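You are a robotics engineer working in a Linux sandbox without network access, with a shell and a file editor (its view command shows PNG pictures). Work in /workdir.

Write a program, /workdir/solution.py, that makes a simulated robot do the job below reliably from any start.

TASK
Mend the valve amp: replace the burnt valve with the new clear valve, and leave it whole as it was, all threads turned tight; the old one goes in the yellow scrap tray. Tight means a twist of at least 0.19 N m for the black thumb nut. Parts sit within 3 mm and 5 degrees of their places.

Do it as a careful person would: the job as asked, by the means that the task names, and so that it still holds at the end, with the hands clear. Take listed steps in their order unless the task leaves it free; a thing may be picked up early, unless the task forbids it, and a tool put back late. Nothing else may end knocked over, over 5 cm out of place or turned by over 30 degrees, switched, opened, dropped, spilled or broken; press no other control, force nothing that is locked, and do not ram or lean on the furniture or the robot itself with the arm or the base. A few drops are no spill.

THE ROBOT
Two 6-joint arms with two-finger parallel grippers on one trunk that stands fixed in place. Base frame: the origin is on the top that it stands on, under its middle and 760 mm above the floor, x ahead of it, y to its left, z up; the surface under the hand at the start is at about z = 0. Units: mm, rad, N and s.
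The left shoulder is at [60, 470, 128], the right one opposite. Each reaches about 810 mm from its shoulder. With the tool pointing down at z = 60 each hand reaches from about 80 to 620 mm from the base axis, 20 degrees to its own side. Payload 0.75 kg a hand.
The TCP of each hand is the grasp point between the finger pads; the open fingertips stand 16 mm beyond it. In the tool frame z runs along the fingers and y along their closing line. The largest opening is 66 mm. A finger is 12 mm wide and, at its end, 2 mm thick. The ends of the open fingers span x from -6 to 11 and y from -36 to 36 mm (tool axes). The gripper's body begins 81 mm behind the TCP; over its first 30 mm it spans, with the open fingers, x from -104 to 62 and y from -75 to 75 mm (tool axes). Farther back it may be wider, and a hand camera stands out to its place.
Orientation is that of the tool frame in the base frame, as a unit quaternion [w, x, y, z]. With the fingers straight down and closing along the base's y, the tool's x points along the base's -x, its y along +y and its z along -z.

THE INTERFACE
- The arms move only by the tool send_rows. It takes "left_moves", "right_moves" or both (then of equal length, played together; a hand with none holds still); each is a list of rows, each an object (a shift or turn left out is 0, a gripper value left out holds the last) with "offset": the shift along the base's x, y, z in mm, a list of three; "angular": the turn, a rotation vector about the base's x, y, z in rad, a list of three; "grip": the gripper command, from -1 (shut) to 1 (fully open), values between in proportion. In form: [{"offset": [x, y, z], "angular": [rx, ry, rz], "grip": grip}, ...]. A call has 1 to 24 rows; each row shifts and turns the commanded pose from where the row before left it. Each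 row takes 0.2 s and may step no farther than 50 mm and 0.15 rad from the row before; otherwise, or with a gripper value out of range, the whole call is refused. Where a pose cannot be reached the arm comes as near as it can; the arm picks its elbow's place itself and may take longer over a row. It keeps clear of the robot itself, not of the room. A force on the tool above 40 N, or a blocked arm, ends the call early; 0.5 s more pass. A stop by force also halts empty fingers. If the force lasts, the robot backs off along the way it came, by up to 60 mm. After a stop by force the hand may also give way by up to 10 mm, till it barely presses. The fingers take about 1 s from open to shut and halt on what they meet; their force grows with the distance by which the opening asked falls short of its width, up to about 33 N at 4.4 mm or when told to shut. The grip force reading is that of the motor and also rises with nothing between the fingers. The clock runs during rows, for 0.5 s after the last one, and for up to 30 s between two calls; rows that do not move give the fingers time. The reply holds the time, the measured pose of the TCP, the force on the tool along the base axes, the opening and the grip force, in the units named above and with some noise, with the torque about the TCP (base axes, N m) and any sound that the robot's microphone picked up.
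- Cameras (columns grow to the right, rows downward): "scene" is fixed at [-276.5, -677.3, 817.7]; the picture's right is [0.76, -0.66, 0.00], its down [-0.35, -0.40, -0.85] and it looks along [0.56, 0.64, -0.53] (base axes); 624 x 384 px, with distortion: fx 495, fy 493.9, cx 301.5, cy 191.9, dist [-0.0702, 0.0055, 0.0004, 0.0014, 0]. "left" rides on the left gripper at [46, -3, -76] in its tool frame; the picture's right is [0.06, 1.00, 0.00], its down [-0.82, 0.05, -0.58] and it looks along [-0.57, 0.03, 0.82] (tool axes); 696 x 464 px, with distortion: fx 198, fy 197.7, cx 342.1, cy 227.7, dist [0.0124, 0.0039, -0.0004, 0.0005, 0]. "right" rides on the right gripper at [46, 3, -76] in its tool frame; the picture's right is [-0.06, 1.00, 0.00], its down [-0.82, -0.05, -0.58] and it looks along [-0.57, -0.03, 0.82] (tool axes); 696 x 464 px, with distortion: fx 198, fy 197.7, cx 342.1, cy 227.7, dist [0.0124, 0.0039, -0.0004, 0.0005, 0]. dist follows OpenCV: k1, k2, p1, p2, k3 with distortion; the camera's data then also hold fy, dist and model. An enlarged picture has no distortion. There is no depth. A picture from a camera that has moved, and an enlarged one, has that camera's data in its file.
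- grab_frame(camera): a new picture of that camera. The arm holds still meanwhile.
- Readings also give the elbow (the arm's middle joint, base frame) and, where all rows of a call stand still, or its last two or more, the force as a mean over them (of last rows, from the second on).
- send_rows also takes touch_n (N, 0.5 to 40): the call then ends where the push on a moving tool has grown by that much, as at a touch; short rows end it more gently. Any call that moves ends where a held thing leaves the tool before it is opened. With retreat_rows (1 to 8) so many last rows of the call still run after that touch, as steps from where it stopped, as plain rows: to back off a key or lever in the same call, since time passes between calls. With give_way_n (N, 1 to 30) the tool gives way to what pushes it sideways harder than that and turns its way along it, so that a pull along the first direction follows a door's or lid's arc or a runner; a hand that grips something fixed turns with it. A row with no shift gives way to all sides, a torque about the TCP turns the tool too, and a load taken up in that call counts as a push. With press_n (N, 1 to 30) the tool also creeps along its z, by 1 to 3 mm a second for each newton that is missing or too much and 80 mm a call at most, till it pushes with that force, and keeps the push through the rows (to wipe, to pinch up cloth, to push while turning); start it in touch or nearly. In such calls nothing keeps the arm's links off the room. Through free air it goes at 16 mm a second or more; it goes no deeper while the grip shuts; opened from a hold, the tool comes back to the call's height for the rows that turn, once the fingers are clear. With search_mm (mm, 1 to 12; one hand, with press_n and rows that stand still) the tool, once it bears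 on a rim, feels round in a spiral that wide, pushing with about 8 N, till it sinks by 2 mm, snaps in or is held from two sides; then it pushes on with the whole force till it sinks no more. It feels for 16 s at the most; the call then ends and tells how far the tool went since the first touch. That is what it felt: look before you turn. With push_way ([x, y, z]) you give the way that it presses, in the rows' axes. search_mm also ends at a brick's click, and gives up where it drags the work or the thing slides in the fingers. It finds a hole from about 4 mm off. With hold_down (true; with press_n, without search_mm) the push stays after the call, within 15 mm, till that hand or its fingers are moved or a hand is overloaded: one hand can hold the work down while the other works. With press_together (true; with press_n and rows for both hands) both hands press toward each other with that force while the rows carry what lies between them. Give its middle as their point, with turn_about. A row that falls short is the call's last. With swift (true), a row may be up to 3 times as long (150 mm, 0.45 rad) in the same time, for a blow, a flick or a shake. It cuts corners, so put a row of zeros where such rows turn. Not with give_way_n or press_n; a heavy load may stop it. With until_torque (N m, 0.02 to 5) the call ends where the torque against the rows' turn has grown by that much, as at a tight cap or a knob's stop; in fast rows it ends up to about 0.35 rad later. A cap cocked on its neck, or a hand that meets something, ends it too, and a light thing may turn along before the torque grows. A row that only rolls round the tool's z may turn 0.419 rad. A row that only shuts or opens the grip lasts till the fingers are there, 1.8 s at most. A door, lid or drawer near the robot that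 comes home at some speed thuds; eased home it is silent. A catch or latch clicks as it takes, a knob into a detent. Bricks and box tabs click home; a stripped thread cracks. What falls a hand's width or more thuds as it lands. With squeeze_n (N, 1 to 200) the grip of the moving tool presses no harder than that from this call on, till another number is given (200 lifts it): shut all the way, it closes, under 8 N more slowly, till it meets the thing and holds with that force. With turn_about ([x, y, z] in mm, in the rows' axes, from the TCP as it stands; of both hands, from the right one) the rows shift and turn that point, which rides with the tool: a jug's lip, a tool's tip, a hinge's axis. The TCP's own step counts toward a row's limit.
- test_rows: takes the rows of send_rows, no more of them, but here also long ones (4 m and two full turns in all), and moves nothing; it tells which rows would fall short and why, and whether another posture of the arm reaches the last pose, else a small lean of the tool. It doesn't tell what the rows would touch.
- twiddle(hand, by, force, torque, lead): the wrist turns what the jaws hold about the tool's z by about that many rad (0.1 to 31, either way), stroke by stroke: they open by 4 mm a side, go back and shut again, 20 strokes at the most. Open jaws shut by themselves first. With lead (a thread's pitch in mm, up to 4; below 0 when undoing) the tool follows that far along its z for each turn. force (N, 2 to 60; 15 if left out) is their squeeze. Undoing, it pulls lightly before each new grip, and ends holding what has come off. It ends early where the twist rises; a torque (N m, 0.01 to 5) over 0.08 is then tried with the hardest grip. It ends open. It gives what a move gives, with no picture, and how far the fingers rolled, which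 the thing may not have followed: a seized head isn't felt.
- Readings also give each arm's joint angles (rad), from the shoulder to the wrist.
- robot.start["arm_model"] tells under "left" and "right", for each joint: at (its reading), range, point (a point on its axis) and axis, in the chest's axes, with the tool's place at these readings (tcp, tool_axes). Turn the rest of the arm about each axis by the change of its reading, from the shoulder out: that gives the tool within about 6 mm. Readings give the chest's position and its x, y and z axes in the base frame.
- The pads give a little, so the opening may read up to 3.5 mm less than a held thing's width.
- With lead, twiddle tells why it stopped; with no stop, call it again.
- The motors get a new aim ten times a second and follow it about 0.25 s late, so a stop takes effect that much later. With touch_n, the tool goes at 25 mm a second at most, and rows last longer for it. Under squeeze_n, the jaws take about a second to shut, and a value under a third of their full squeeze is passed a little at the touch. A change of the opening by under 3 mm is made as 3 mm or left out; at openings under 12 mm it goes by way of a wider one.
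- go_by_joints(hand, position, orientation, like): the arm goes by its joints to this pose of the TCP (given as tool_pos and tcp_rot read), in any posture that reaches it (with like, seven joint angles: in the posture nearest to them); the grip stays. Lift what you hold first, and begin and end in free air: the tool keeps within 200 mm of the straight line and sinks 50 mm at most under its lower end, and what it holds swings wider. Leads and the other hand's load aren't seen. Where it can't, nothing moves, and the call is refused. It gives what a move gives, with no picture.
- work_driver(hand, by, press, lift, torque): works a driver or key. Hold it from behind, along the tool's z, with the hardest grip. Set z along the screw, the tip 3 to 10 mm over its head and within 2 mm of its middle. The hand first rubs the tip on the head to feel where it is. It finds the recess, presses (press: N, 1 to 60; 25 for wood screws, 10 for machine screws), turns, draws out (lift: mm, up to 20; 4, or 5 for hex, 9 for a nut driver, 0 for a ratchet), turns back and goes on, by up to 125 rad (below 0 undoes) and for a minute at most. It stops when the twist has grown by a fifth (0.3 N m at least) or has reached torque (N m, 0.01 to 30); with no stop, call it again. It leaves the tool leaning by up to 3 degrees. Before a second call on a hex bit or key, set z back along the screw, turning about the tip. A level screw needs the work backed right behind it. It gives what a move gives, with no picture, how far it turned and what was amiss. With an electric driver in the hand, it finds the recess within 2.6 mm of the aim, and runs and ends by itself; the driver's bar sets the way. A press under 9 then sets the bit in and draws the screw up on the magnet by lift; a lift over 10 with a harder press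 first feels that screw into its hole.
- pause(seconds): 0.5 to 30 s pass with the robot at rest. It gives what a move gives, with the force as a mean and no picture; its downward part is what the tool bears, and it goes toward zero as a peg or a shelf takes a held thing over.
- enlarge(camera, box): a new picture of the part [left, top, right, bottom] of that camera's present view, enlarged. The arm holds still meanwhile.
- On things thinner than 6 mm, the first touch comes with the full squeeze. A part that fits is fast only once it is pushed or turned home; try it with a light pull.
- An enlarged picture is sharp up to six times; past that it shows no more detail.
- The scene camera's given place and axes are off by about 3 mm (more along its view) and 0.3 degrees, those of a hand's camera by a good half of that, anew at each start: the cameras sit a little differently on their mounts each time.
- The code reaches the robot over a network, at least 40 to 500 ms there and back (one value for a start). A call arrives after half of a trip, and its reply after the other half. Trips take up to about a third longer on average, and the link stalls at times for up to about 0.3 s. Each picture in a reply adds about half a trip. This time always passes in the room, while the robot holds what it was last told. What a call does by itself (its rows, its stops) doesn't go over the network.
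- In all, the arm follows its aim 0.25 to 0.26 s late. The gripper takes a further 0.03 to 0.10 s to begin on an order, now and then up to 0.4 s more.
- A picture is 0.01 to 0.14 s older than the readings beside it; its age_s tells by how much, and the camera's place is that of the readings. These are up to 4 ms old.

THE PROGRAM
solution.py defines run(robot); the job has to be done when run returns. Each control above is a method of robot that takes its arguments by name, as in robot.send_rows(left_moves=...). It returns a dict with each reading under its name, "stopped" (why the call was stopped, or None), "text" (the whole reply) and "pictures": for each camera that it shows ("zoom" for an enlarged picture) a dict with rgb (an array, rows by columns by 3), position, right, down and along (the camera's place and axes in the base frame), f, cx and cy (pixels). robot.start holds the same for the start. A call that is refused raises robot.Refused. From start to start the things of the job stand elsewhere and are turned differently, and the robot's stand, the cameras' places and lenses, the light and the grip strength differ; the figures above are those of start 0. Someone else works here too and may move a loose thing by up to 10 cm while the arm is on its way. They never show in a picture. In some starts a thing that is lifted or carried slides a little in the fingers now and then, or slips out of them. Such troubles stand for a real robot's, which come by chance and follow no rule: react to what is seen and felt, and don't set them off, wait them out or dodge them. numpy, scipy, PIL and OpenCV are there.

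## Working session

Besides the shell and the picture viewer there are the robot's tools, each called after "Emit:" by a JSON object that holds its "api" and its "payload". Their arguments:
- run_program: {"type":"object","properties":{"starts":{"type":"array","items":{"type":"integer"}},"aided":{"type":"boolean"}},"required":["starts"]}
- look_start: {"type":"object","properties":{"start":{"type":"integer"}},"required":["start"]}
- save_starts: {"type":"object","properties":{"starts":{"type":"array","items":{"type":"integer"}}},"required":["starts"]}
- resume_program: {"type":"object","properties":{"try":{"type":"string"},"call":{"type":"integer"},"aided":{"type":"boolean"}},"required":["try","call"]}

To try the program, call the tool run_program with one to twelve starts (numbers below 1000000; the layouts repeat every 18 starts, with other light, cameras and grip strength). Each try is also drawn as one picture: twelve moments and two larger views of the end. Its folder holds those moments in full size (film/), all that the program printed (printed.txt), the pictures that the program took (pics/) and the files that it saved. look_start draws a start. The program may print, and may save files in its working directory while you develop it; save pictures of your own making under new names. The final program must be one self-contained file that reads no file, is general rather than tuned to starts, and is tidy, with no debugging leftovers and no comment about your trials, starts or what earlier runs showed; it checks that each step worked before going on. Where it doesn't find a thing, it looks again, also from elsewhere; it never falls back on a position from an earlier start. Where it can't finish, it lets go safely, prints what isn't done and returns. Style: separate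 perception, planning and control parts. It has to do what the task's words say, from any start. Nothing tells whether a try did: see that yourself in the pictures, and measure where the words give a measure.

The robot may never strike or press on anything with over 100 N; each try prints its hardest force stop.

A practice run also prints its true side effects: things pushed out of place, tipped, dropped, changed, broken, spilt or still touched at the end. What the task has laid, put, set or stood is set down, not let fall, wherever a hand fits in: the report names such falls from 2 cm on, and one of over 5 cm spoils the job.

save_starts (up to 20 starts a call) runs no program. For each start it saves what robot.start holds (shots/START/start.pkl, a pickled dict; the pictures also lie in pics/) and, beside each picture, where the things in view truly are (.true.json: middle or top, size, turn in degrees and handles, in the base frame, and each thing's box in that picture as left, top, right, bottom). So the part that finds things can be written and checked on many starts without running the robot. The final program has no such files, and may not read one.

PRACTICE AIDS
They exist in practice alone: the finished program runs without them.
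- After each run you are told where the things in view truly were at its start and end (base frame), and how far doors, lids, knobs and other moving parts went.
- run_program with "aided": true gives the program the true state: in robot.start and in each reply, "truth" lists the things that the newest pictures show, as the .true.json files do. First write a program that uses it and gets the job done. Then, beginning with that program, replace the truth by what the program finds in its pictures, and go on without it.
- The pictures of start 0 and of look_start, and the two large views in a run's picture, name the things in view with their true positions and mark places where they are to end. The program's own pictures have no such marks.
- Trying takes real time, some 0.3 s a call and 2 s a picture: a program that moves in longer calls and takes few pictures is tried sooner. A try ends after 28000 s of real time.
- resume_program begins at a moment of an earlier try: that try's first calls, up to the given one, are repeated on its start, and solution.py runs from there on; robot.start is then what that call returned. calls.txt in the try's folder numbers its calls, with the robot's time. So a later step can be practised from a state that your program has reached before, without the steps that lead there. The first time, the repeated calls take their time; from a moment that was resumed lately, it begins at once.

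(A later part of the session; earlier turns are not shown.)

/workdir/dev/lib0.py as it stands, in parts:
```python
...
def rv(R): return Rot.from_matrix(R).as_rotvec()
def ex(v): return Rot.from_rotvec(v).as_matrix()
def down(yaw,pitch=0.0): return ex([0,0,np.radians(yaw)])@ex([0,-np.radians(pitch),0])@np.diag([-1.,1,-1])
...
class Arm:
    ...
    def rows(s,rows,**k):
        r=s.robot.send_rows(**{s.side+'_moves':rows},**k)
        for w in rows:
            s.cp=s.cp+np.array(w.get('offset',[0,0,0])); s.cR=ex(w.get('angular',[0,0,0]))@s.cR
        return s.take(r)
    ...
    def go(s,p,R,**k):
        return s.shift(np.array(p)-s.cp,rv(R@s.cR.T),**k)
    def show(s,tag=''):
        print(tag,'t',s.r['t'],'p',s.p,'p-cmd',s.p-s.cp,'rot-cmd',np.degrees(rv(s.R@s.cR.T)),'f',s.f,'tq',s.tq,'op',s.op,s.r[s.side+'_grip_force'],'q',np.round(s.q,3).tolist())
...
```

```bash
cd /workdir; cat > dev/e4.py <<'EOF'
def frame(R=None,p=(0,0,0)):
    T=np.eye(4); T[:3,3]=p
    if R is not None: T[:3,:3]=R
    return T
def apply(T,P): return np.asarray(P,float)@T[:3,:3].T+T[:3,3]
class Kin:
    def __init__(s,start,side):
        m=start['arm_model'][side]; s.use=[i for i,a in enumerate(m['axis']) if np.linalg.norm(a)>.5]
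        C=frame(np.array(start['chest axes']).T,start['chest position'])
        s.at=np.array(m['at'])[s.use]; s.pt=apply(C,np.array(m['point'])[s.use]); s.ax=np.array(m['axis'])[s.use]@C[:3,:3].T
        s.ax/=np.linalg.norm(s.ax,axis=1)[:,None]
        s.T0=C@frame(Rot.from_matrix(np.array(m['tool_axes']).T).as_matrix(),m['tcp'])
    def fk(s,q):
        T=np.eye(4); ax=[];pt=[]
        for a,p,d in zip(s.ax,s.pt,q-s.at):
            ax.append(T[:3,:3]@a); pt.append(apply(T,p)); R=ex(a*d); T=T@frame(R,p-R@p)
        T=T@s.T0; ax=np.array(ax); pt=np.array(pt)
        return T,np.vstack([np.cross(ax,T[:3,3]-pt).T,ax.T])
def run(robot):
    L=Arm(robot,'left'); K=Kin(robot.start,'left'); rng=np.random.default_rng(0)
    def jac(): return K.fk(L.q[K.use])[1]
    def lag(): return np.linalg.solve(jac(),np.r_[L.cp-L.p,rv(L.cR@L.R.T)])
    def tau(): return (jac()*np.array([.001]*3+[1]*3)[:,None]).T@np.r_[L.f,L.tq]
    def jrows(path):
        J=jac(); d=np.diff(np.vstack([np.zeros(6),path]),axis=0)@J.T
        L.rows([{'offset':x[:3].tolist(),'angular':x[3:].tolist()} for x in d])
        assert np.linalg.norm(L.cp-L.p)<22 and not L.r['stopped']
    for P in ([240,242,230],[240,58,215]):
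        L.go(P,down(-60)); L.show('at')
        for j in range(6):
            e=np.eye(6)[j]
            for sgn,amt in((1,.03),(-1,.06),(1,.03)):
                jrows([sgn*amt*e*k/5 for k in range(1,6)]+[sgn*amt*e]*2); print('joint',j,sgn,'lag mrad',lag()*1000,'tau',tau())
        a=np.array([.012,.014,.014,.02,.02,.012])
        for name in('d1','d2','run'):
            E=[]
            for t in range(6):
                tp=np.array(P)+rng.uniform(-2,2,3); tR=down(-60); row=[]
                for it in range(3):
                    dq=np.linalg.solve(jac(),np.r_[tp-L.p,rv(tR@L.R.T)])
                    if name=='d1': path=[dq+a*1.5*(1-k/16)*(-1)**k for k in range(17)]
                    if name=='d2': path=[dq+a*(1-k/22)*(-1)**(k//2) for k in range(23)]
                    if name=='run': path=[dq-a*2,dq-a*2]+[dq-a*2*(1-k/6) for k in range(1,7)]
                    jrows(path); row.append(np.r_[L.p-tp,np.degrees(rv(L.R@tR.T))])
                E.append(row)
            E=np.array(E); print(name,'rms by iteration'); print(np.sqrt((E[1:]**2).mean(0)),'lag',lag()*1000)
EOF
cat dev/lib0.py dev/e4.py > solution.py
```

```text
(no output)
```

Emit:
{"api": "run_program", "payload": {"starts": [5,6], "aided": true}}

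```text
start 5: the program crashed; ended at 42 s after 20 calls; force stops 0; side effects: none; picture: runs/007_start5/film.png
truly, at the start (base frame, mm): red valve amp middle [258.0, 150.0, 88.0], turned -90.0 degrees; steel valve guard middle [240.0, 150.0, 146.0], turned -90.0 degrees; clear valve middle [240.0, 186.0, 103.0], turned -90.0 degrees; clear valve middle [220.0, -35.0, 54.0], turned -90.0 degrees; black thumb nut middle [240.0, 242.0, 158.0], turned -90.0 degrees; black thumb nut middle [240.0, 58.0, 158.0], turned -90.0 degrees; burnt valve middle [240.0, 114.0, 103.0], turned -90.0 degrees; amp scrap top [309.0, -82.0, 15.0], turned -90.0 degrees; valve amp leaflet middle [464.0, 356.0, 133.0], turned -90.0 degrees; music box lid middle [268.0, -630.0, 80.0], turned to -0.0 degrees (shut 0.0, open 100.0); coffee mill crank middle [490.0, -383.0, 101.0], turned to 0.0 degrees (shut 0.0, open 360.0); soda stand head middle [530.0, 70.0, 385.0], slid to 0.0 (shut 0.0, open 150.0); coffee bean jar middle [470.0, -470.0, 50.0], turned -90.0 degrees; soda siphon stand gas button middle [530.0, 70.0, 411.0], slid to -0.0 (shut 0.0, open 6.0); music box crank middle [280.0, -657.0, 40.0], turned to 0.0 degrees (shut 0.0, open 360.0); coffee pot middle [270.0, -263.0, 45.0], turned 90.0 degrees
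truly, at the end (base frame, mm): red valve amp middle [258.0, 150.0, 88.0], turned -90.0 degrees; steel valve guard middle [240.0, 150.0, 146.0], turned -90.0 degrees; clear valve middle [240.0, 186.0, 103.0], turned -90.0 degrees; clear valve middle [220.0, -35.0, 54.0], turned -90.0 degrees; black thumb nut middle [240.0, 242.0, 158.0], turned -90.0 degrees; black thumb nut middle [240.0, 58.0, 158.0], turned -90.0 degrees; burnt valve middle [240.0, 114.0, 103.0], turned -90.0 degrees; amp scrap top [309.0, -82.0, 15.0], turned -90.0 degrees; repair work board middle [265.0, 150.0, 13.0], turned -90.0 degrees; valve amp leaflet middle [464.0, 356.0, 133.0], turned -90.0 degrees; music box lid middle [268.0, -630.0, 80.0], turned to -0.0 degrees (shut 0.0, open 100.0); coffee mill crank middle [490.0, -383.0, 101.0], turned to 0.0 degrees (shut 0.0, open 360.0); coffee bean jar middle [470.0, -470.0, 50.0], turned -90.0 degrees; music box crank middle [280.0, -657.0, 40.0], turned to 0.0 degrees (shut 0.0, open 360.0); coffee pot middle [270.0, -263.0, 45.0], turned 90.0 degrees; music box middle [270.0, -630.0, 38.0], turned -90.0 degrees
truly, parts that move: music box lid turns from 0 (shut) to 100 (open) degrees: -0 at the start, -0 to -0 on the way, -0 at the end; coffee mill crank turns from 0 (shut) to 360 (open) degrees: 0 at the start, 0 to 0 on the way, 0 at the end; soda stand head slides from 0 (shut) to 150 (open) mm: 0 at the start, 0 to 0 on the way, 0 at the end; soda siphon stand gas button slides from 0 (shut) to 6 (open) mm: -0 at the start, -0 to -0 on the way, -0 at the end; music box crank turns from 0 (shut) to 360 (open) degrees: 0 at the start, 0 to 0 on the way, 0 at the end
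3  0.07 -0.33  0.05 -0.23  0.03]
joint 1 1 lag mrad [ 10.44   6.91   1.18 -12.41  -5.4    3.45] tau [-0.27 -0.47  0.09 -0.18  0.34  0.06]
joint 1 -1 lag mrad [ 11.51  -9.56   0.24 -13.98  -6.86   7.07] tau [-0.13  0.31 -0.36 -0.12 -0.48 -0.07]
joint 1 1 lag mrad [ 10.91   7.55   0.53 -13.67  -4.99   6.48] tau [ 0.27 -0.57 -0.38  0.14  0.16 -0.06]
joint 2 1 lag mrad [ 10.2    5.99   2.86 -12.78  -1.73   5.97] tau [-0.22 -0.24 -0.73 -0.17 -0.32 -0.01]
joint 2 -1 lag mrad [ 7.15  2.53 -9.16 -8.75 -7.14  2.69] tau [ 0.12  0.49  1.55  0.04  0.66 -0.09]
joint 2 1 lag mrad [ 6.65  3.62  6.59 -8.54 -4.73  2.21] tau [ 0.25 -0.49 -0.81  0.13 -0.24 -0.01]
joint 3 1 lag mrad [  8.66   3.34   2.09 -11.57  -2.33   4.35] tau [-0.1  -0.37 -0.66 -0.07 -0.15  0.  ]
joint 3 -1 lag mrad [  8.85   2.96   3.87 -14.71  -6.18   4.26] tau [ 0.28 -0.41  0.03  0.26  0.26  0.01]
joint 3 1 lag mrad [ 7.33  2.08  5.16 -8.84 -8.11  4.51] tau [-0.17 -0.19  0.06 -0.12  0.12  0.01]
joint 4 1 lag mrad [ 8.29  0.85  5.33 -9.51 -6.76  3.35] tau [ 0.08 -0.02  0.15  0.06  0.08 -0.02]
joint 4 -1 lag mrad [  6.95   0.12   6.82 -14.47  -7.77   2.9 ] tau [ 0.19 -0.54 -0.76  0.16 -0.09  0.  ]
joint 4 1 lag mrad [  6.82  -0.09   7.23 -14.86  -1.37   2.18] tau [ 0.03 -0.27 -0.57  0.05 -0.23  0.04]
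joint 5 1 lag mrad [  7.15  -1.79   5.6  -13.81  -6.46  16.32] tau [ 0.05 -0.13 -0.89  0.01 -0.43 -0.05]
joint 5 -1 lag mrad [  8.12  -0.99   4.82 -14.83  -4.94   1.26] tau [-0.01 -0.15 -0.82  0.11 -0.37  0.06]
joint 5 1 lag mrad [  8.41  -0.94   4.77 -14.88  -4.56  19.89] tau [ 0.13 -0.15 -0.05  0.08  0.1  -0.06]
Traceback (most recent call last):
  File "solution.py", line 87, in run
    jrows(path); row.append(np.r_[L.p-tp,np.degrees(rv(L.R@tR.T))])
    ~~~~~^^^^^^
  File "solution.py", line 69, in jrows
    L.rows([{'offset':x[:3].tolist(),'angular':x[3:].tolist()} for x in d])
    ~~~~~~^^^^^^^^^^^^^^^^^^^^^^^^^^^^^^^^^^^^^^^^^^^^^^^^^^^^^^^^^^^^^^^^^
  File "solution.py", line 18, in rows
    r=s.robot.send_rows(**{s.side+'_moves':rows},**k)
Refused: row 2 steps farther than a row can; nothing moved

start 6: the program crashed; ended at 40 s after 20 calls; force stops 0; side effects: none; picture: runs/007_start6/film.png
truly, at the start (base frame, mm): red valve amp middle [258.0, 150.0, 88.0], turned -90.0 degrees; steel valve guard middle [240.0, 150.0, 146.0], turned -90.0 degrees; clear valve middle [240.0, 186.0, 103.0], turned -90.0 degrees; clear valve middle [220.0, -35.0, 54.0], turned -90.0 degrees; black thumb nut middle [240.0, 242.0, 158.0], turned -90.0 degrees; black thumb nut middle [240.0, 58.0, 158.0], turned -90.0 degrees; burnt valve middle [240.0, 114.0, 103.0], turned -90.0 degrees; amp scrap top [309.0, -82.0, 15.0], turned -90.0 degrees; music box lid middle [268.0, -630.0, 80.0], turned to -0.0 degrees (shut 0.0, open 100.0); coffee mill crank middle [490.0, -383.0, 101.0], turned to 0.0 degrees (shut 0.0, open 360.0); coffee bean jar middle [470.0, -470.0, 50.0], turned -90.0 degrees; valve amp leaflet middle [464.0, 356.0, 133.0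], turned -90.0 degrees; music box crank middle [280.0, -657.0, 40.0], turned to 0.0 degrees (shut 0.0, open 360.0); soda stand head middle [530.0, 70.0, 385.0], slid to 0.0 (shut 0.0, open 150.0); music box middle [270.0, -630.0, 38.0], turned -90.0 degrees; coffee pot middle [270.0, -263.0, 45.0], turned 90.0 degrees
truly, at the end (base frame, mm): red valve amp middle [258.0, 150.0, 88.0], turned -90.0 degrees; steel valve guard middle [240.0, 150.0, 146.0], turned -90.0 degrees; clear valve middle [240.0, 186.0, 103.0], turned -90.0 degrees; clear valve middle [220.0, -35.0, 54.0], turned -90.0 degrees; black thumb nut middle [240.0, 242.0, 158.0], turned -90.0 degrees; black thumb nut middle [240.0, 58.0, 158.0], turned -90.0 degrees; burnt valve middle [240.0, 114.0, 103.0], turned -90.0 degrees; amp scrap top [309.0, -82.0, 15.0], turned -90.0 degrees; repair work board middle [265.0, 150.0, 13.0], turned -90.0 degrees; valve amp leaflet middle [464.0, 356.0, 133.0], turned -90.0 degrees; music box lid middle [268.0, -630.0, 80.0], turned to -0.0 degrees (shut 0.0, open 100.0); coffee mill crank middle [490.0, -383.0, 101.0], turned to 0.0 degrees (shut 0.0, open 360.0); coffee bean jar middle [470.0, -470.0, 50.0], turned -90.0 degrees; music box crank middle [280.0, -657.0, 40.0], turned to 0.0 degrees (shut 0.0, open 360.0); music box middle [270.0, -630.0, 38.0], turned -90.0 degrees; coffee pot middle [270.0, -263.0, 45.0], turned 90.0 degrees
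truly, parts that move: music box lid turns from 0 (shut) to 100 (open) degrees: -0 at the start, -0 to -0 on the way, -0 at the end; coffee mill crank turns from 0 (shut) to 360 (open) degrees: 0 at the start, 0 to 0 on the way, 0 at the end; music box crank turns from 0 (shut) to 360 (open) degrees: 0 at the start, 0 to 0 on the way, 0 at the end; soda stand head slides from 0 (shut) to 150 (open) mm: 0 at the start, 0 to 0 on the way, 0 at the end
7 -0.26 -0.08 -0.02  0.1   0.01]
joint 1 1 lag mrad [  7.38  10.16  -0.49 -11.89  -5.07   3.1 ] tau [ 0.18 -0.47 -0.14  0.11  0.24 -0.06]
joint 1 -1 lag mrad [  8.09  -8.84  -3.52 -13.96  -3.72   3.75] tau [-0.13  0.43 -0.35 -0.15 -0.5  -0.02]
joint 1 1 lag mrad [  6.99  11.54  -2.72 -12.31  -1.94   4.3 ] tau [-0.   -0.39 -0.23  0.    0.16 -0.02]
joint 2 1 lag mrad [  8.24  10.02  -3.71 -11.82  -1.73   4.05] tau [-0.1  -0.49 -0.94 -0.03 -0.23  0.01]
joint 2 -1 lag mrad [  8.36   6.86  -9.85 -15.1  -10.51   3.79] tau [0.23 0.21 1.2  0.17 0.61 0.05]
joint 2 1 lag mrad [  8.12   6.85  -1.64 -14.45  -3.93   3.75] tau [ 0.14  0.01 -0.54  0.1  -0.3   0.01]
joint 3 1 lag mrad [ 7.71  3.41 -1.7  -9.29 -3.79  3.51] tau [-0.25 -0.09  0.18 -0.26  0.24 -0.03]
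joint 3 -1 lag mrad [  7.76   0.79  -0.89 -15.72  -7.43   4.8 ] tau [-0.06  0.07  0.39 -0.04  0.14 -0.03]
joint 3 1 lag mrad [ 8.22 -0.38  0.7  -8.41 -5.63  6.56] tau [-0.2  -0.14 -0.23 -0.2  -0.11 -0.04]
joint 4 1 lag mrad [  8.45   1.18  -0.92 -13.19   0.59   6.46] tau [-0.15 -0.04 -0.02 -0.09 -0.05 -0.01]
joint 4 -1 lag mrad [  8.88  -1.66   1.87 -13.7   -9.98   7.86] tau [-0.02  0.02 -0.2  -0.03 -0.1  -0.05]
joint 4 1 lag mrad [  8.2   -1.32  -2.44 -11.4    1.74   6.76] tau [-0.23  0.17 -0.92 -0.15 -0.71  0.  ]
joint 5 1 lag mrad [  8.35  -0.6   -2.89 -13.65  -3.64  10.83] tau [-0.35 -0.1  -0.3  -0.24 -0.11 -0.06]
joint 5 -1 lag mrad [  9.14  -1.53  -1.74 -14.98 -10.61   4.4 ] tau [0.   0.16 0.76 0.05 0.32 0.04]
joint 5 1 lag mrad [  8.8   -0.74  -2.49 -14.74  -8.36  17.93] tau [-0.18  0.44  1.25 -0.13  0.51 -0.04]
Traceback (most recent call last):
  File "solution.py", line 87, in run
    jrows(path); row.append(np.r_[L.p-tp,np.degrees(rv(L.R@tR.T))])
    ~~~~~^^^^^^
  File "solution.py", line 69, in jrows
    L.rows([{'offset':x[:3].tolist(),'angular':x[3:].tolist()} for x in d])
    ~~~~~~^^^^^^^^^^^^^^^^^^^^^^^^^^^^^^^^^^^^^^^^^^^^^^^^^^^^^^^^^^^^^^^^^
  File "solution.py", line 18, in rows
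    r=s.robot.send_rows(**{s.side+'_moves':rows},**k)
Refused: row 2 steps farther than a row can; nothing moved
```

```bash
cd /workdir; cat runs/007_start5/printed.txt | cut -c1-170; grep -v joint runs/007_start6/printed.txt | cut -c1-170
```

```text
at t 2.5 p [241.1 243.  231.1] p-cmd [1.1 1.  1.1] rot-cmd [-0.11  0.73  0.92] f [ 1.8 -2.4  1.2] tq [0.02 0.03 0.06] op 66.1 0.0 q [0.89, -0.222, 0.0, 1.803, 0.01, 1.569
joint 0 1 lag mrad [ 10.63  -5.21   5.31 -11.17  -6.38  -0.4 ] tau [-0.2  -0.01 -1.01 -0.09 -0.7  -0.  ]
joint 0 -1 lag mrad [-4.05 -2.57  2.43 -8.47 -5.17  0.  ] tau [ 0.37  0.02 -0.7   0.33 -0.45  0.04]
joint 0 1 lag mrad [ 11.76  -3.71   3.15 -12.91  -5.24   2.96] tau [-0.03  0.07 -0.33  0.05 -0.23  0.03]
joint 1 1 lag mrad [ 10.44   6.91   1.18 -12.41  -5.4    3.45] tau [-0.27 -0.47  0.09 -0.18  0.34  0.06]
joint 1 -1 lag mrad [ 11.51  -9.56   0.24 -13.98  -6.86   7.07] tau [-0.13  0.31 -0.36 -0.12 -0.48 -0.07]
joint 1 1 lag mrad [ 10.91   7.55   0.53 -13.67  -4.99   6.48] tau [ 0.27 -0.57 -0.38  0.14  0.16 -0.06]
joint 2 1 lag mrad [ 10.2    5.99   2.86 -12.78  -1.73   5.97] tau [-0.22 -0.24 -0.73 -0.17 -0.32 -0.01]
joint 2 -1 lag mrad [ 7.15  2.53 -9.16 -8.75 -7.14  2.69] tau [ 0.12  0.49  1.55  0.04  0.66 -0.09]
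joint 2 1 lag mrad [ 6.65  3.62  6.59 -8.54 -4.73  2.21] tau [ 0.25 -0.49 -0.81  0.13 -0.24 -0.01]
joint 3 1 lag mrad [  8.66   3.34   2.09 -11.57  -2.33   4.35] tau [-0.1  -0.37 -0.66 -0.07 -0.15  0.  ]
joint 3 -1 lag mrad [  8.85   2.96   3.87 -14.71  -6.18   4.26] tau [ 0.28 -0.41  0.03  0.26  0.26  0.01]
joint 3 1 lag mrad [ 7.33  2.08  5.16 -8.84 -8.11  4.51] tau [-0.17 -0.19  0.06 -0.12  0.12  0.01]
joint 4 1 lag mrad [ 8.29  0.85  5.33 -9.51 -6.76  3.35] tau [ 0.08 -0.02  0.15  0.06  0.08 -0.02]
joint 4 -1 lag mrad [  6.95   0.12   6.82 -14.47  -7.77   2.9 ] tau [ 0.19 -0.54 -0.76  0.16 -0.09  0.  ]
joint 4 1 lag mrad [  6.82  -0.09   7.23 -14.86  -1.37   2.18] tau [ 0.03 -0.27 -0.57  0.05 -0.23  0.04]
joint 5 1 lag mrad [  7.15  -1.79   5.6  -13.81  -6.46  16.32] tau [ 0.05 -0.13 -0.89  0.01 -0.43 -0.05]
joint 5 -1 lag mrad [  8.12  -0.99   4.82 -14.83  -4.94   1.26] tau [-0.01 -0.15 -0.82  0.11 -0.37  0.06]
joint 5 1 lag mrad [  8.41  -0.94   4.77 -14.88  -4.56  19.89] tau [ 0.13 -0.15 -0.05  0.08  0.1  -0.06]
Traceback (most recent call last):
  File "solution.py", line 87, in run
    jrows(path); row.append(np.r_[L.p-tp,np.degrees(rv(L.R@tR.T))])
    ~~~~~^^^^^^
  File "solution.py", line 69, in jrows
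    L.rows([{'offset':x[:3].tolist(),'angular':x[3:].tolist()} for x in d])
    ~~~~~~^^^^^^^^^^^^^^^^^^^^^^^^^^^^^^^^^^^^^^^^^^^^^^^^^^^^^^^^^^^^^^^^^
  File "solution.py", line 18, in rows
    r=s.robot.send_rows(**{s.side+'_moves':rows},**k)
Refused: row 2 steps farther than a row can; nothing moved
at t 2.4 p [239.9 243.9 233.4] p-cmd [-0.1  1.9  3.4] rot-cmd [-0.64  0.5   0.67] f [0.1 0.2 1.4] tq [-0.04  0.03  0.04] op 66.0 0.0 q [0.89, -0.236, 0.0, 1.806, 0.012, 1
Traceback (most recent call last):
  File "solution.py", line 87, in run
    jrows(path); row.append(np.r_[L.p-tp,np.degrees(rv(L.R@tR.T))])
    ~~~~~^^^^^^
  File "solution.py", line 69, in jrows
    L.rows([{'offset':x[:3].tolist(),'angular':x[3:].tolist()} for x in d])
    ~~~~~~^^^^^^^^^^^^^^^^^^^^^^^^^^^^^^^^^^^^^^^^^^^^^^^^^^^^^^^^^^^^^^^^^
  File "solution.py", line 18, in rows
    r=s.robot.send_rows(**{s.side+'_moves':rows},**k)
Refused: row 2 steps farther than a row can; nothing moved
```

```bash
cd /workdir; python3 - <<'EOF'
s=open('dev/e4.py').read()
a=s.index("        for j in range(6):"); b=s.index("        a=np.array")
s=s[:a]+s[b:]
s=s.replace("a=np.array([.012,.014,.014,.02,.02,.012])","a=np.array([.009,.011,-.008,.005,.006,.009])")
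s=s.replace("for name in('d1','d2','run')","for name in('d1','d2','run','plain')").replace("range(6):\n                tp","range(5):\n                tp")
s=s.replace("path=[dq+a*1.5*(1-k/16)*(-1)**k for k in range(17)]","path=[dq+a*1.3*(1-k/9)*(-1)**k for k in range(10)]")
s=s.replace("path=[dq+a*(1-k/22)*(-1)**(k//2) for k in range(23)]","path=[dq+a*(1-k/14)*(-1)**(k//2) for k in range(15)]")
s=s.replace("                    jrows(path)","                    if name=='plain': path=[dq,dq]\n                    jrows(path)")
s=s.replace("path=[dq-a*2,dq-a*2]+[dq-a*2*(1-k/6) for k in range(1,7)]","path=[dq-a*2.6,dq-a*2.6]+[dq-a*2.6*(1-k/4) for k in range(1,5)]")
s=s.replace("([240,242,230],[240,58,215])","([240,58,215],)").replace("; L.show('at')","").replace(",'lag',lag()*1000","")
open('dev/e4.py','w').write(s)
EOF
cat dev/lib0.py dev/e4.py > solution.py
```

```text
(no output)
```

Emit:
{"api": "run_program", "payload": {"starts": [5,6], "aided": true}}

```text
start 5: the program ran to its end; ended at 148 s after 61 calls; force stops 0; side effects: none; picture: runs/008_start5/film.png
truly, at the start (base frame, mm): red valve amp middle [258.0, 150.0, 88.0], turned -90.0 degrees; steel valve guard middle [240.0, 150.0, 146.0], turned -90.0 degrees; clear valve middle [240.0, 186.0, 103.0], turned -90.0 degrees; clear valve middle [220.0, -35.0, 54.0], turned -90.0 degrees; black thumb nut middle [240.0, 242.0, 158.0], turned -90.0 degrees; black thumb nut middle [240.0, 58.0, 158.0], turned -90.0 degrees; burnt valve middle [240.0, 114.0, 103.0], turned -90.0 degrees; amp scrap top [309.0, -82.0, 15.0], turned -90.0 degrees; valve amp leaflet middle [464.0, 356.0, 133.0], turned -90.0 degrees; music box lid middle [268.0, -630.0, 80.0], turned to -0.0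 degrees (shut 0.0, open 100.0); coffee mill crank middle [490.0, -383.0, 101.0], turned to 0.0 degrees (shut 0.0, open 360.0); soda stand head middle [530.0, 70.0, 385.0], slid to 0.0 (shut 0.0, open 150.0); coffee bean jar middle [470.0, -470.0, 50.0], turned -90.0 degrees; soda siphon stand gas button middle [530.0, 70.0, 411.0], slid to -0.0 (shut 0.0, open 6.0); music box crank middle [280.0, -657.0, 40.0], turned to 0.0 degrees (shut 0.0, open 360.0); coffee pot middle [270.0, -263.0, 45.0], turned 90.0 degrees
truly, at the end (base frame, mm): red valve amp middle [258.0, 150.0, 88.0], turned -90.0 degrees; steel valve guard middle [240.0, 150.0, 146.0], turned -90.0 degrees; clear valve middle [240.0, 186.0, 103.0], turned -90.0 degrees; clear valve middle [220.0, -35.0, 54.0], turned -90.0 degrees; black thumb nut middle [240.0, 242.0, 158.0], turned -90.0 degrees; black thumb nut middle [240.0, 58.0, 158.0], turned -90.0 degrees; burnt valve middle [240.0, 114.0, 103.0], turned -90.0 degrees; amp scrap top [309.0, -82.0, 15.0], turned -90.0 degrees; repair work board middle [265.0, 150.0, 13.0], turned -90.0 degrees; yellow scrap tray middle [309.0, -82.0, 22.0], turned -90.0 degrees; music box lid middle [268.0, -630.0, 80.0], turned to -0.0 degrees (shut 0.0, open 100.0); coffee mill crank middle [490.0, -383.0, 101.0], turned to 0.0 degrees (shut 0.0, open 360.0); soda bottle middle [520.0, -60.0, 98.0], turned 90.0 degrees; coffee bean jar middle [470.0, -470.0, 50.0], turned -90.0 degrees; soda stand head middle [530.0, 70.0, 385.0], slid to 0.0 (shut 0.0, open 150.0); music box crank middle [280.0, -657.0, 40.0], turned to 0.0 degrees (shut 0.0, open 360.0)
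truly, parts that move: music box lid turns from 0 (shut) to 100 (open) degrees: -0 at the start, -0 to -0 on the way, -0 at the end; coffee mill crank turns from 0 (shut) to 360 (open) degrees: 0 at the start, 0 to 0 on the way, 0 at the end; soda stand head slides from 0 (shut) to 150 (open) mm: 0 at the start, 0 to 0 on the way, 0 at the end; soda siphon stand gas button slides from 0 (shut) to 6 (open) mm: -0 at the start, -0 to -0 on the way, -0 at the end; music box crank turns from 0 (shut) to 360 (open) degrees: 0 at the start, 0 to 0 on the way, 0 at the end
d1 rms by iteration
[[1.   1.21 0.94 0.11 0.07 0.09]
 [0.58 0.59 0.8  0.14 0.09 0.19]
 [0.4  0.51 0.54 0.16 0.13 0.14]]
d2 rms by iteration
[[0.31 0.99 1.8  0.33 0.25 0.15]
 [0.29 1.52 0.98 0.38 0.21 0.21]
 [0.59 0.84 0.96 0.21 0.07 0.19]]
run rms by iteration
[[0.59 0.36 0.73 0.26 0.06 0.19]
 [0.71 0.27 0.34 0.23 0.13 0.31]
 [1.02 0.75 0.37 0.33 0.11 0.34]]
plain rms by iteration
[[1.09 1.85 2.1  0.33 0.13 0.09]
 [0.67 0.92 0.87 0.09 0.05 0.12]
 [0.73 0.83 0.27 0.09 0.07 0.12]]

start 6: the program ran to its end; ended at 143 s after 61 calls; force stops 0; side effects: none; picture: runs/008_start6/film.png
truly, at the start (base frame, mm): red valve amp middle [258.0, 150.0, 88.0], turned -90.0 degrees; steel valve guard middle [240.0, 150.0, 146.0], turned -90.0 degrees; clear valve middle [240.0, 186.0, 103.0], turned -90.0 degrees; clear valve middle [220.0, -35.0, 54.0], turned -90.0 degrees; black thumb nut middle [240.0, 242.0, 158.0], turned -90.0 degrees; black thumb nut middle [240.0, 58.0, 158.0], turned -90.0 degrees; burnt valve middle [240.0, 114.0, 103.0], turned -90.0 degrees; amp scrap top [309.0, -82.0, 15.0], turned -90.0 degrees; music box lid middle [268.0, -630.0, 80.0], turned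 to -0.0 degrees (shut 0.0, open 100.0); coffee mill crank middle [490.0, -383.0, 101.0], turned to 0.0 degrees (shut 0.0, open 360.0); coffee bean jar middle [470.0, -470.0, 50.0], turned -90.0 degrees; valve amp leaflet middle [464.0, 356.0, 133.0], turned -90.0 degrees; music box crank middle [280.0, -657.0, 40.0], turned to 0.0 degrees (shut 0.0, open 360.0); soda stand head middle [530.0, 70.0, 385.0], slid to 0.0 (shut 0.0, open 150.0); music box middle [270.0, -630.0, 38.0], turned -90.0 degrees; coffee pot middle [270.0, -263.0, 45.0], turned 90.0 degrees
truly, at the end (base frame, mm): red valve amp middle [258.0, 150.0, 88.0], turned -90.0 degrees; steel valve guard middle [240.0, 150.0, 146.0], turned -90.0 degrees; clear valve middle [240.0, 186.0, 103.0], turned -90.0 degrees; clear valve middle [220.0, -35.0, 54.0], turned -90.0 degrees; black thumb nut middle [240.0, 242.0, 158.0], turned -90.0 degrees; black thumb nut middle [240.0, 58.0, 158.0], turned -90.0 degrees; burnt valve middle [240.0, 114.0, 103.0], turned -90.0 degrees; amp scrap top [309.0, -82.0, 15.0], turned -90.0 degrees; repair work board middle [265.0, 150.0, 13.0], turned -90.0 degrees; yellow scrap tray middle [309.0, -82.0, 22.0], turned -90.0 degrees; music box lid middle [268.0, -630.0, 80.0], turned to -0.0 degrees (shut 0.0, open 100.0); coffee mill crank middle [490.0, -383.0, 101.0], turned to 0.0 degrees (shut 0.0, open 360.0); coffee bean jar middle [470.0, -470.0, 50.0], turned -90.0 degrees; soda bottle middle [520.0, -60.0, 98.0], turned 90.0 degrees; music box crank middle [280.0, -657.0, 40.0], turned to 0.0 degrees (shut 0.0, open 360.0); music box middle [270.0, -630.0, 38.0], turned -90.0 degrees
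truly, parts that move: music box lid turns from 0 (shut) to 100 (open) degrees: -0 at the start, -0 to -0 on the way, -0 at the end; coffee mill crank turns from 0 (shut) to 360 (open) degrees: 0 at the start, 0 to 0 on the way, 0 at the end; music box crank turns from 0 (shut) to 360 (open) degrees: 0 at the start, 0 to 0 on the way, 0 at the end; soda stand head slides from 0 (shut) to 150 (open) mm: 0 at the start, 0 to 0 on the way, 0 at the end
d1 rms by iteration
[[1.35 0.85 2.49 0.27 0.22 0.09]
 [0.46 0.77 2.01 0.23 0.08 0.09]
 [0.51 1.13 2.67 0.26 0.16 0.07]]
d2 rms by iteration
[[0.79 1.32 1.85 0.18 0.13 0.12]
 [0.32 0.24 0.94 0.25 0.13 0.1 ]
 [1.2  1.26 1.48 0.21 0.17 0.16]]
run rms by iteration
[[0.94 0.48 1.14 0.33 0.28 0.1 ]
 [0.8  0.59 0.62 0.28 0.17 0.15]
 [0.9  0.64 1.05 0.34 0.17 0.16]]
plain rms by iteration
[[1.7  2.19 2.13 0.32 0.17 0.05]
 [1.32 0.72 2.97 0.23 0.25 0.14]
 [0.78 0.78 1.37 0.24 0.19 0.09]]
```

```bash
cd /workdir; ls; ls dev runs shots/0 shots/0/pics; cat dev/geo.py; cat dev/lib0.py
```

```text
dev
pics
runs
shots
solution.py
start0
v
dev:
e1.py
e2.py
e3.py
e4.py
fit0.py
geo.py
lib0.py
mont.py
t1.py
t2.py
t3.py

runs:
002_start12
003_start0
004_start0
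005_start1
006_start2
006_start3
006_start4
007_start5
007_start6
008_start5
008_start6

shots/0:
pics
start.pkl

shots/0/pics:
000_left.json
000_left.png
000_left.true.json
000_right.json
000_right.png
000_right.true.json
000_scene.json
000_scene.png
000_scene.true.json
import numpy as np, cv2, pickle, json
from scipy.spatial.transform import Rotation
from scipy.spatial import ConvexHull
from scipy.optimize import least_squares
from PIL import Image
np.set_printoptions(precision=2,suppress=True,linewidth=170)
def rot(v): return Rotation.from_rotvec(v).as_matrix()
def rotvec(R): return Rotation.from_matrix(R).as_rotvec()
def frame(R=None,p=(0,0,0)):
    T=np.eye(4); T[:3,3]=p
    if R is not None: T[:3,:3]=R
    return T
def inv(T): return frame(T[:3,:3].T,-T[:3,:3].T@T[:3,3])
def apply(T,P): return np.asarray(P,float)@T[:3,:3].T+T[:3,3]
def flat(x,y,z,yaw=0.): return frame(rot([0,0,yaw]),(x,y,z))
def nudge(T,d): return frame(rot(d[3:6])@T[:3,:3],T[:3,3]+d[:3])
def q2R(q): return Rotation.from_quat([q[1],q[2],q[3],q[0]]).as_matrix()
class View:
    def __init__(s,pic):
        s.rgb=np.asarray(pic['rgb']); s.img=s.rgb.astype(np.float32)
        s.f=np.array([pic['f'],pic.get('fy',pic['f'])]); s.c=np.array([pic['cx'],pic['cy']])
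        s.dist=np.array(pic.get('dist',np.zeros(5)),float)
        R=Rotation.from_matrix(np.column_stack([pic['right'],pic['down'],pic['along']])).as_matrix()
        s.given=frame(R,pic['position']); s.pose=s.given.copy()
    def project(s,P,pose=None):
        T=s.pose if pose is None else pose
        C=(np.asarray(P,float)-T[:3,3])@T[:3,:3]
        z=np.maximum(C[...,2],1.0); x=C[...,0]/z; y=C[...,1]/z
        r2=np.minimum(x*x+y*y,6.0); k1,k2,p1,p2,k3=s.dist
        g=1+r2*(k1+r2*(k2+r2*k3))
        return np.stack([x*g+2*p1*x*y+p2*(r2+2*x*x),y*g+p1*(r2+2*y*y)+2*p2*x*y],-1)*s.f+s.c
    def rays(s,uv):
        K=np.array([[s.f[0],0,s.c[0]],[0,s.f[1],s.c[1]],[0,0,1]])
        n=cv2.undistortPoints(np.asarray(uv,float).reshape(-1,1,2),K,s.dist).reshape(-1,2)
        return np.column_stack([n,np.ones(len(n))])@s.pose[:3,:3].T
    def on_level(s,uv,z):
        d=s.rays(uv); o=s.pose[:3,3]
        return o+d*((z-o[2])/d[:,2])[:,None]
    def sample(s,uv):
        uv=uv.astype(np.float32)
        return cv2.remap(s.img,uv[...,0],uv[...,1],cv2.INTER_LINEAR,borderMode=cv2.BORDER_REPLICATE)
def load(run):
    out={}
    for l in pickle.load(open(run+'/log.pkl','rb')):
        pic=dict(l['cam']); pic['rgb']=np.array(Image.open(run+'/'+l['name']+'.png').convert('RGB'))
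        v=View(pic); v.read=l['read']; v.name=run+'/'+l['name']; v.truth=l.get('truth'); out[l['name']]=v
    return out
def pnp(v,P,uv):
    P=np.array(P,float); uv=np.array(uv,float)
    r=least_squares(lambda d:(v.project(P,nudge(v.given,d*[1,1,1,.01,.01,.01]))-uv).ravel(),np.zeros(6))
    v.pose=nudge(v.given,r.x*[1,1,1,.01,.01,.01]); return r.fun
import numpy as np, pickle, json
from scipy.spatial.transform import Rotation as Rot
from PIL import Image
np.set_printoptions(precision=2,suppress=True,linewidth=160)
def q2R(q): return Rot.from_quat([q[1],q[2],q[3],q[0]]).as_matrix()
def rv(R): return Rot.from_matrix(R).as_rotvec()
def ex(v): return Rot.from_rotvec(v).as_matrix()
def down(yaw,pitch=0.0): return ex([0,0,np.radians(yaw)])@ex([0,-np.radians(pitch),0])@np.diag([-1.,1,-1])
LOG=[]
class Arm:
    def __init__(s,robot,side):
        s.robot=robot; s.side=side; s.take(robot.start); s.cp=s.p.copy(); s.cR=s.R.copy()
    def take(s,r):
        s.r=r; s.p=np.array(r[s.side+'_tool_pos'],float); s.R=q2R(r[s.side+'_tcp_rot'])
        s.f=np.array(r[s.side+'_wrist_force']); s.tq=np.array(r[s.side+'_torque']); s.q=np.array(r[s.side+'_joint angles']); s.op=r[s.side+'_opening']
        return r
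    def rows(s,rows,**k):
        r=s.robot.send_rows(**{s.side+'_moves':rows},**k)
        for w in rows:
            s.cp=s.cp+np.array(w.get('offset',[0,0,0])); s.cR=ex(w.get('angular',[0,0,0]))@s.cR
        return s.take(r)
    def shift(s,d,w=(0,0,0),step=25,**k):
        d=np.array(d,float); w=np.array(w,float)
        n=int(max(1,np.ceil(np.linalg.norm(d)/step),np.ceil(np.linalg.norm(w)/0.12)))
        left=n
        while left>0:
            m=min(24,left); left-=m
            r=s.rows([{'offset':(d/n).tolist(),'angular':(w/n).tolist()}]*m,**k)
            if r['stopped']: print('STOPPED',r['stopped']); break
        return r
    def go(s,p,R,**k):
        return s.shift(np.array(p)-s.cp,rv(R@s.cR.T),**k)
    def show(s,tag=''):
        print(tag,'t',s.r['t'],'p',s.p,'p-cmd',s.p-s.cp,'rot-cmd',np.degrees(rv(s.R@s.cR.T)),'f',s.f,'tq',s.tq,'op',s.op,s.r[s.side+'_grip_force'],'q',np.round(s.q,3).tolist())
    def snap(s,name,box=None,cam=None):
        cam=cam or s.side
        r=s.robot.grab_frame(camera=cam) if box is None else s.robot.enlarge(camera=cam,box=[int(b) for b in box])
        if name=='A': print(r.keys(), r['text'])
        p=r['pictures'][cam if box is None else 'zoom']
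        Image.fromarray(p['rgb']).save(name+'.png')
        LOG.append(dict(name=name,cam={k:v for k,v in p.items() if k!='rgb'},read={k:v for k,v in s.r.items() if k not in('pictures','text')},truth=r.get('truth')))
        pickle.dump(LOG,open('log.pkl','wb'))
        return p
```

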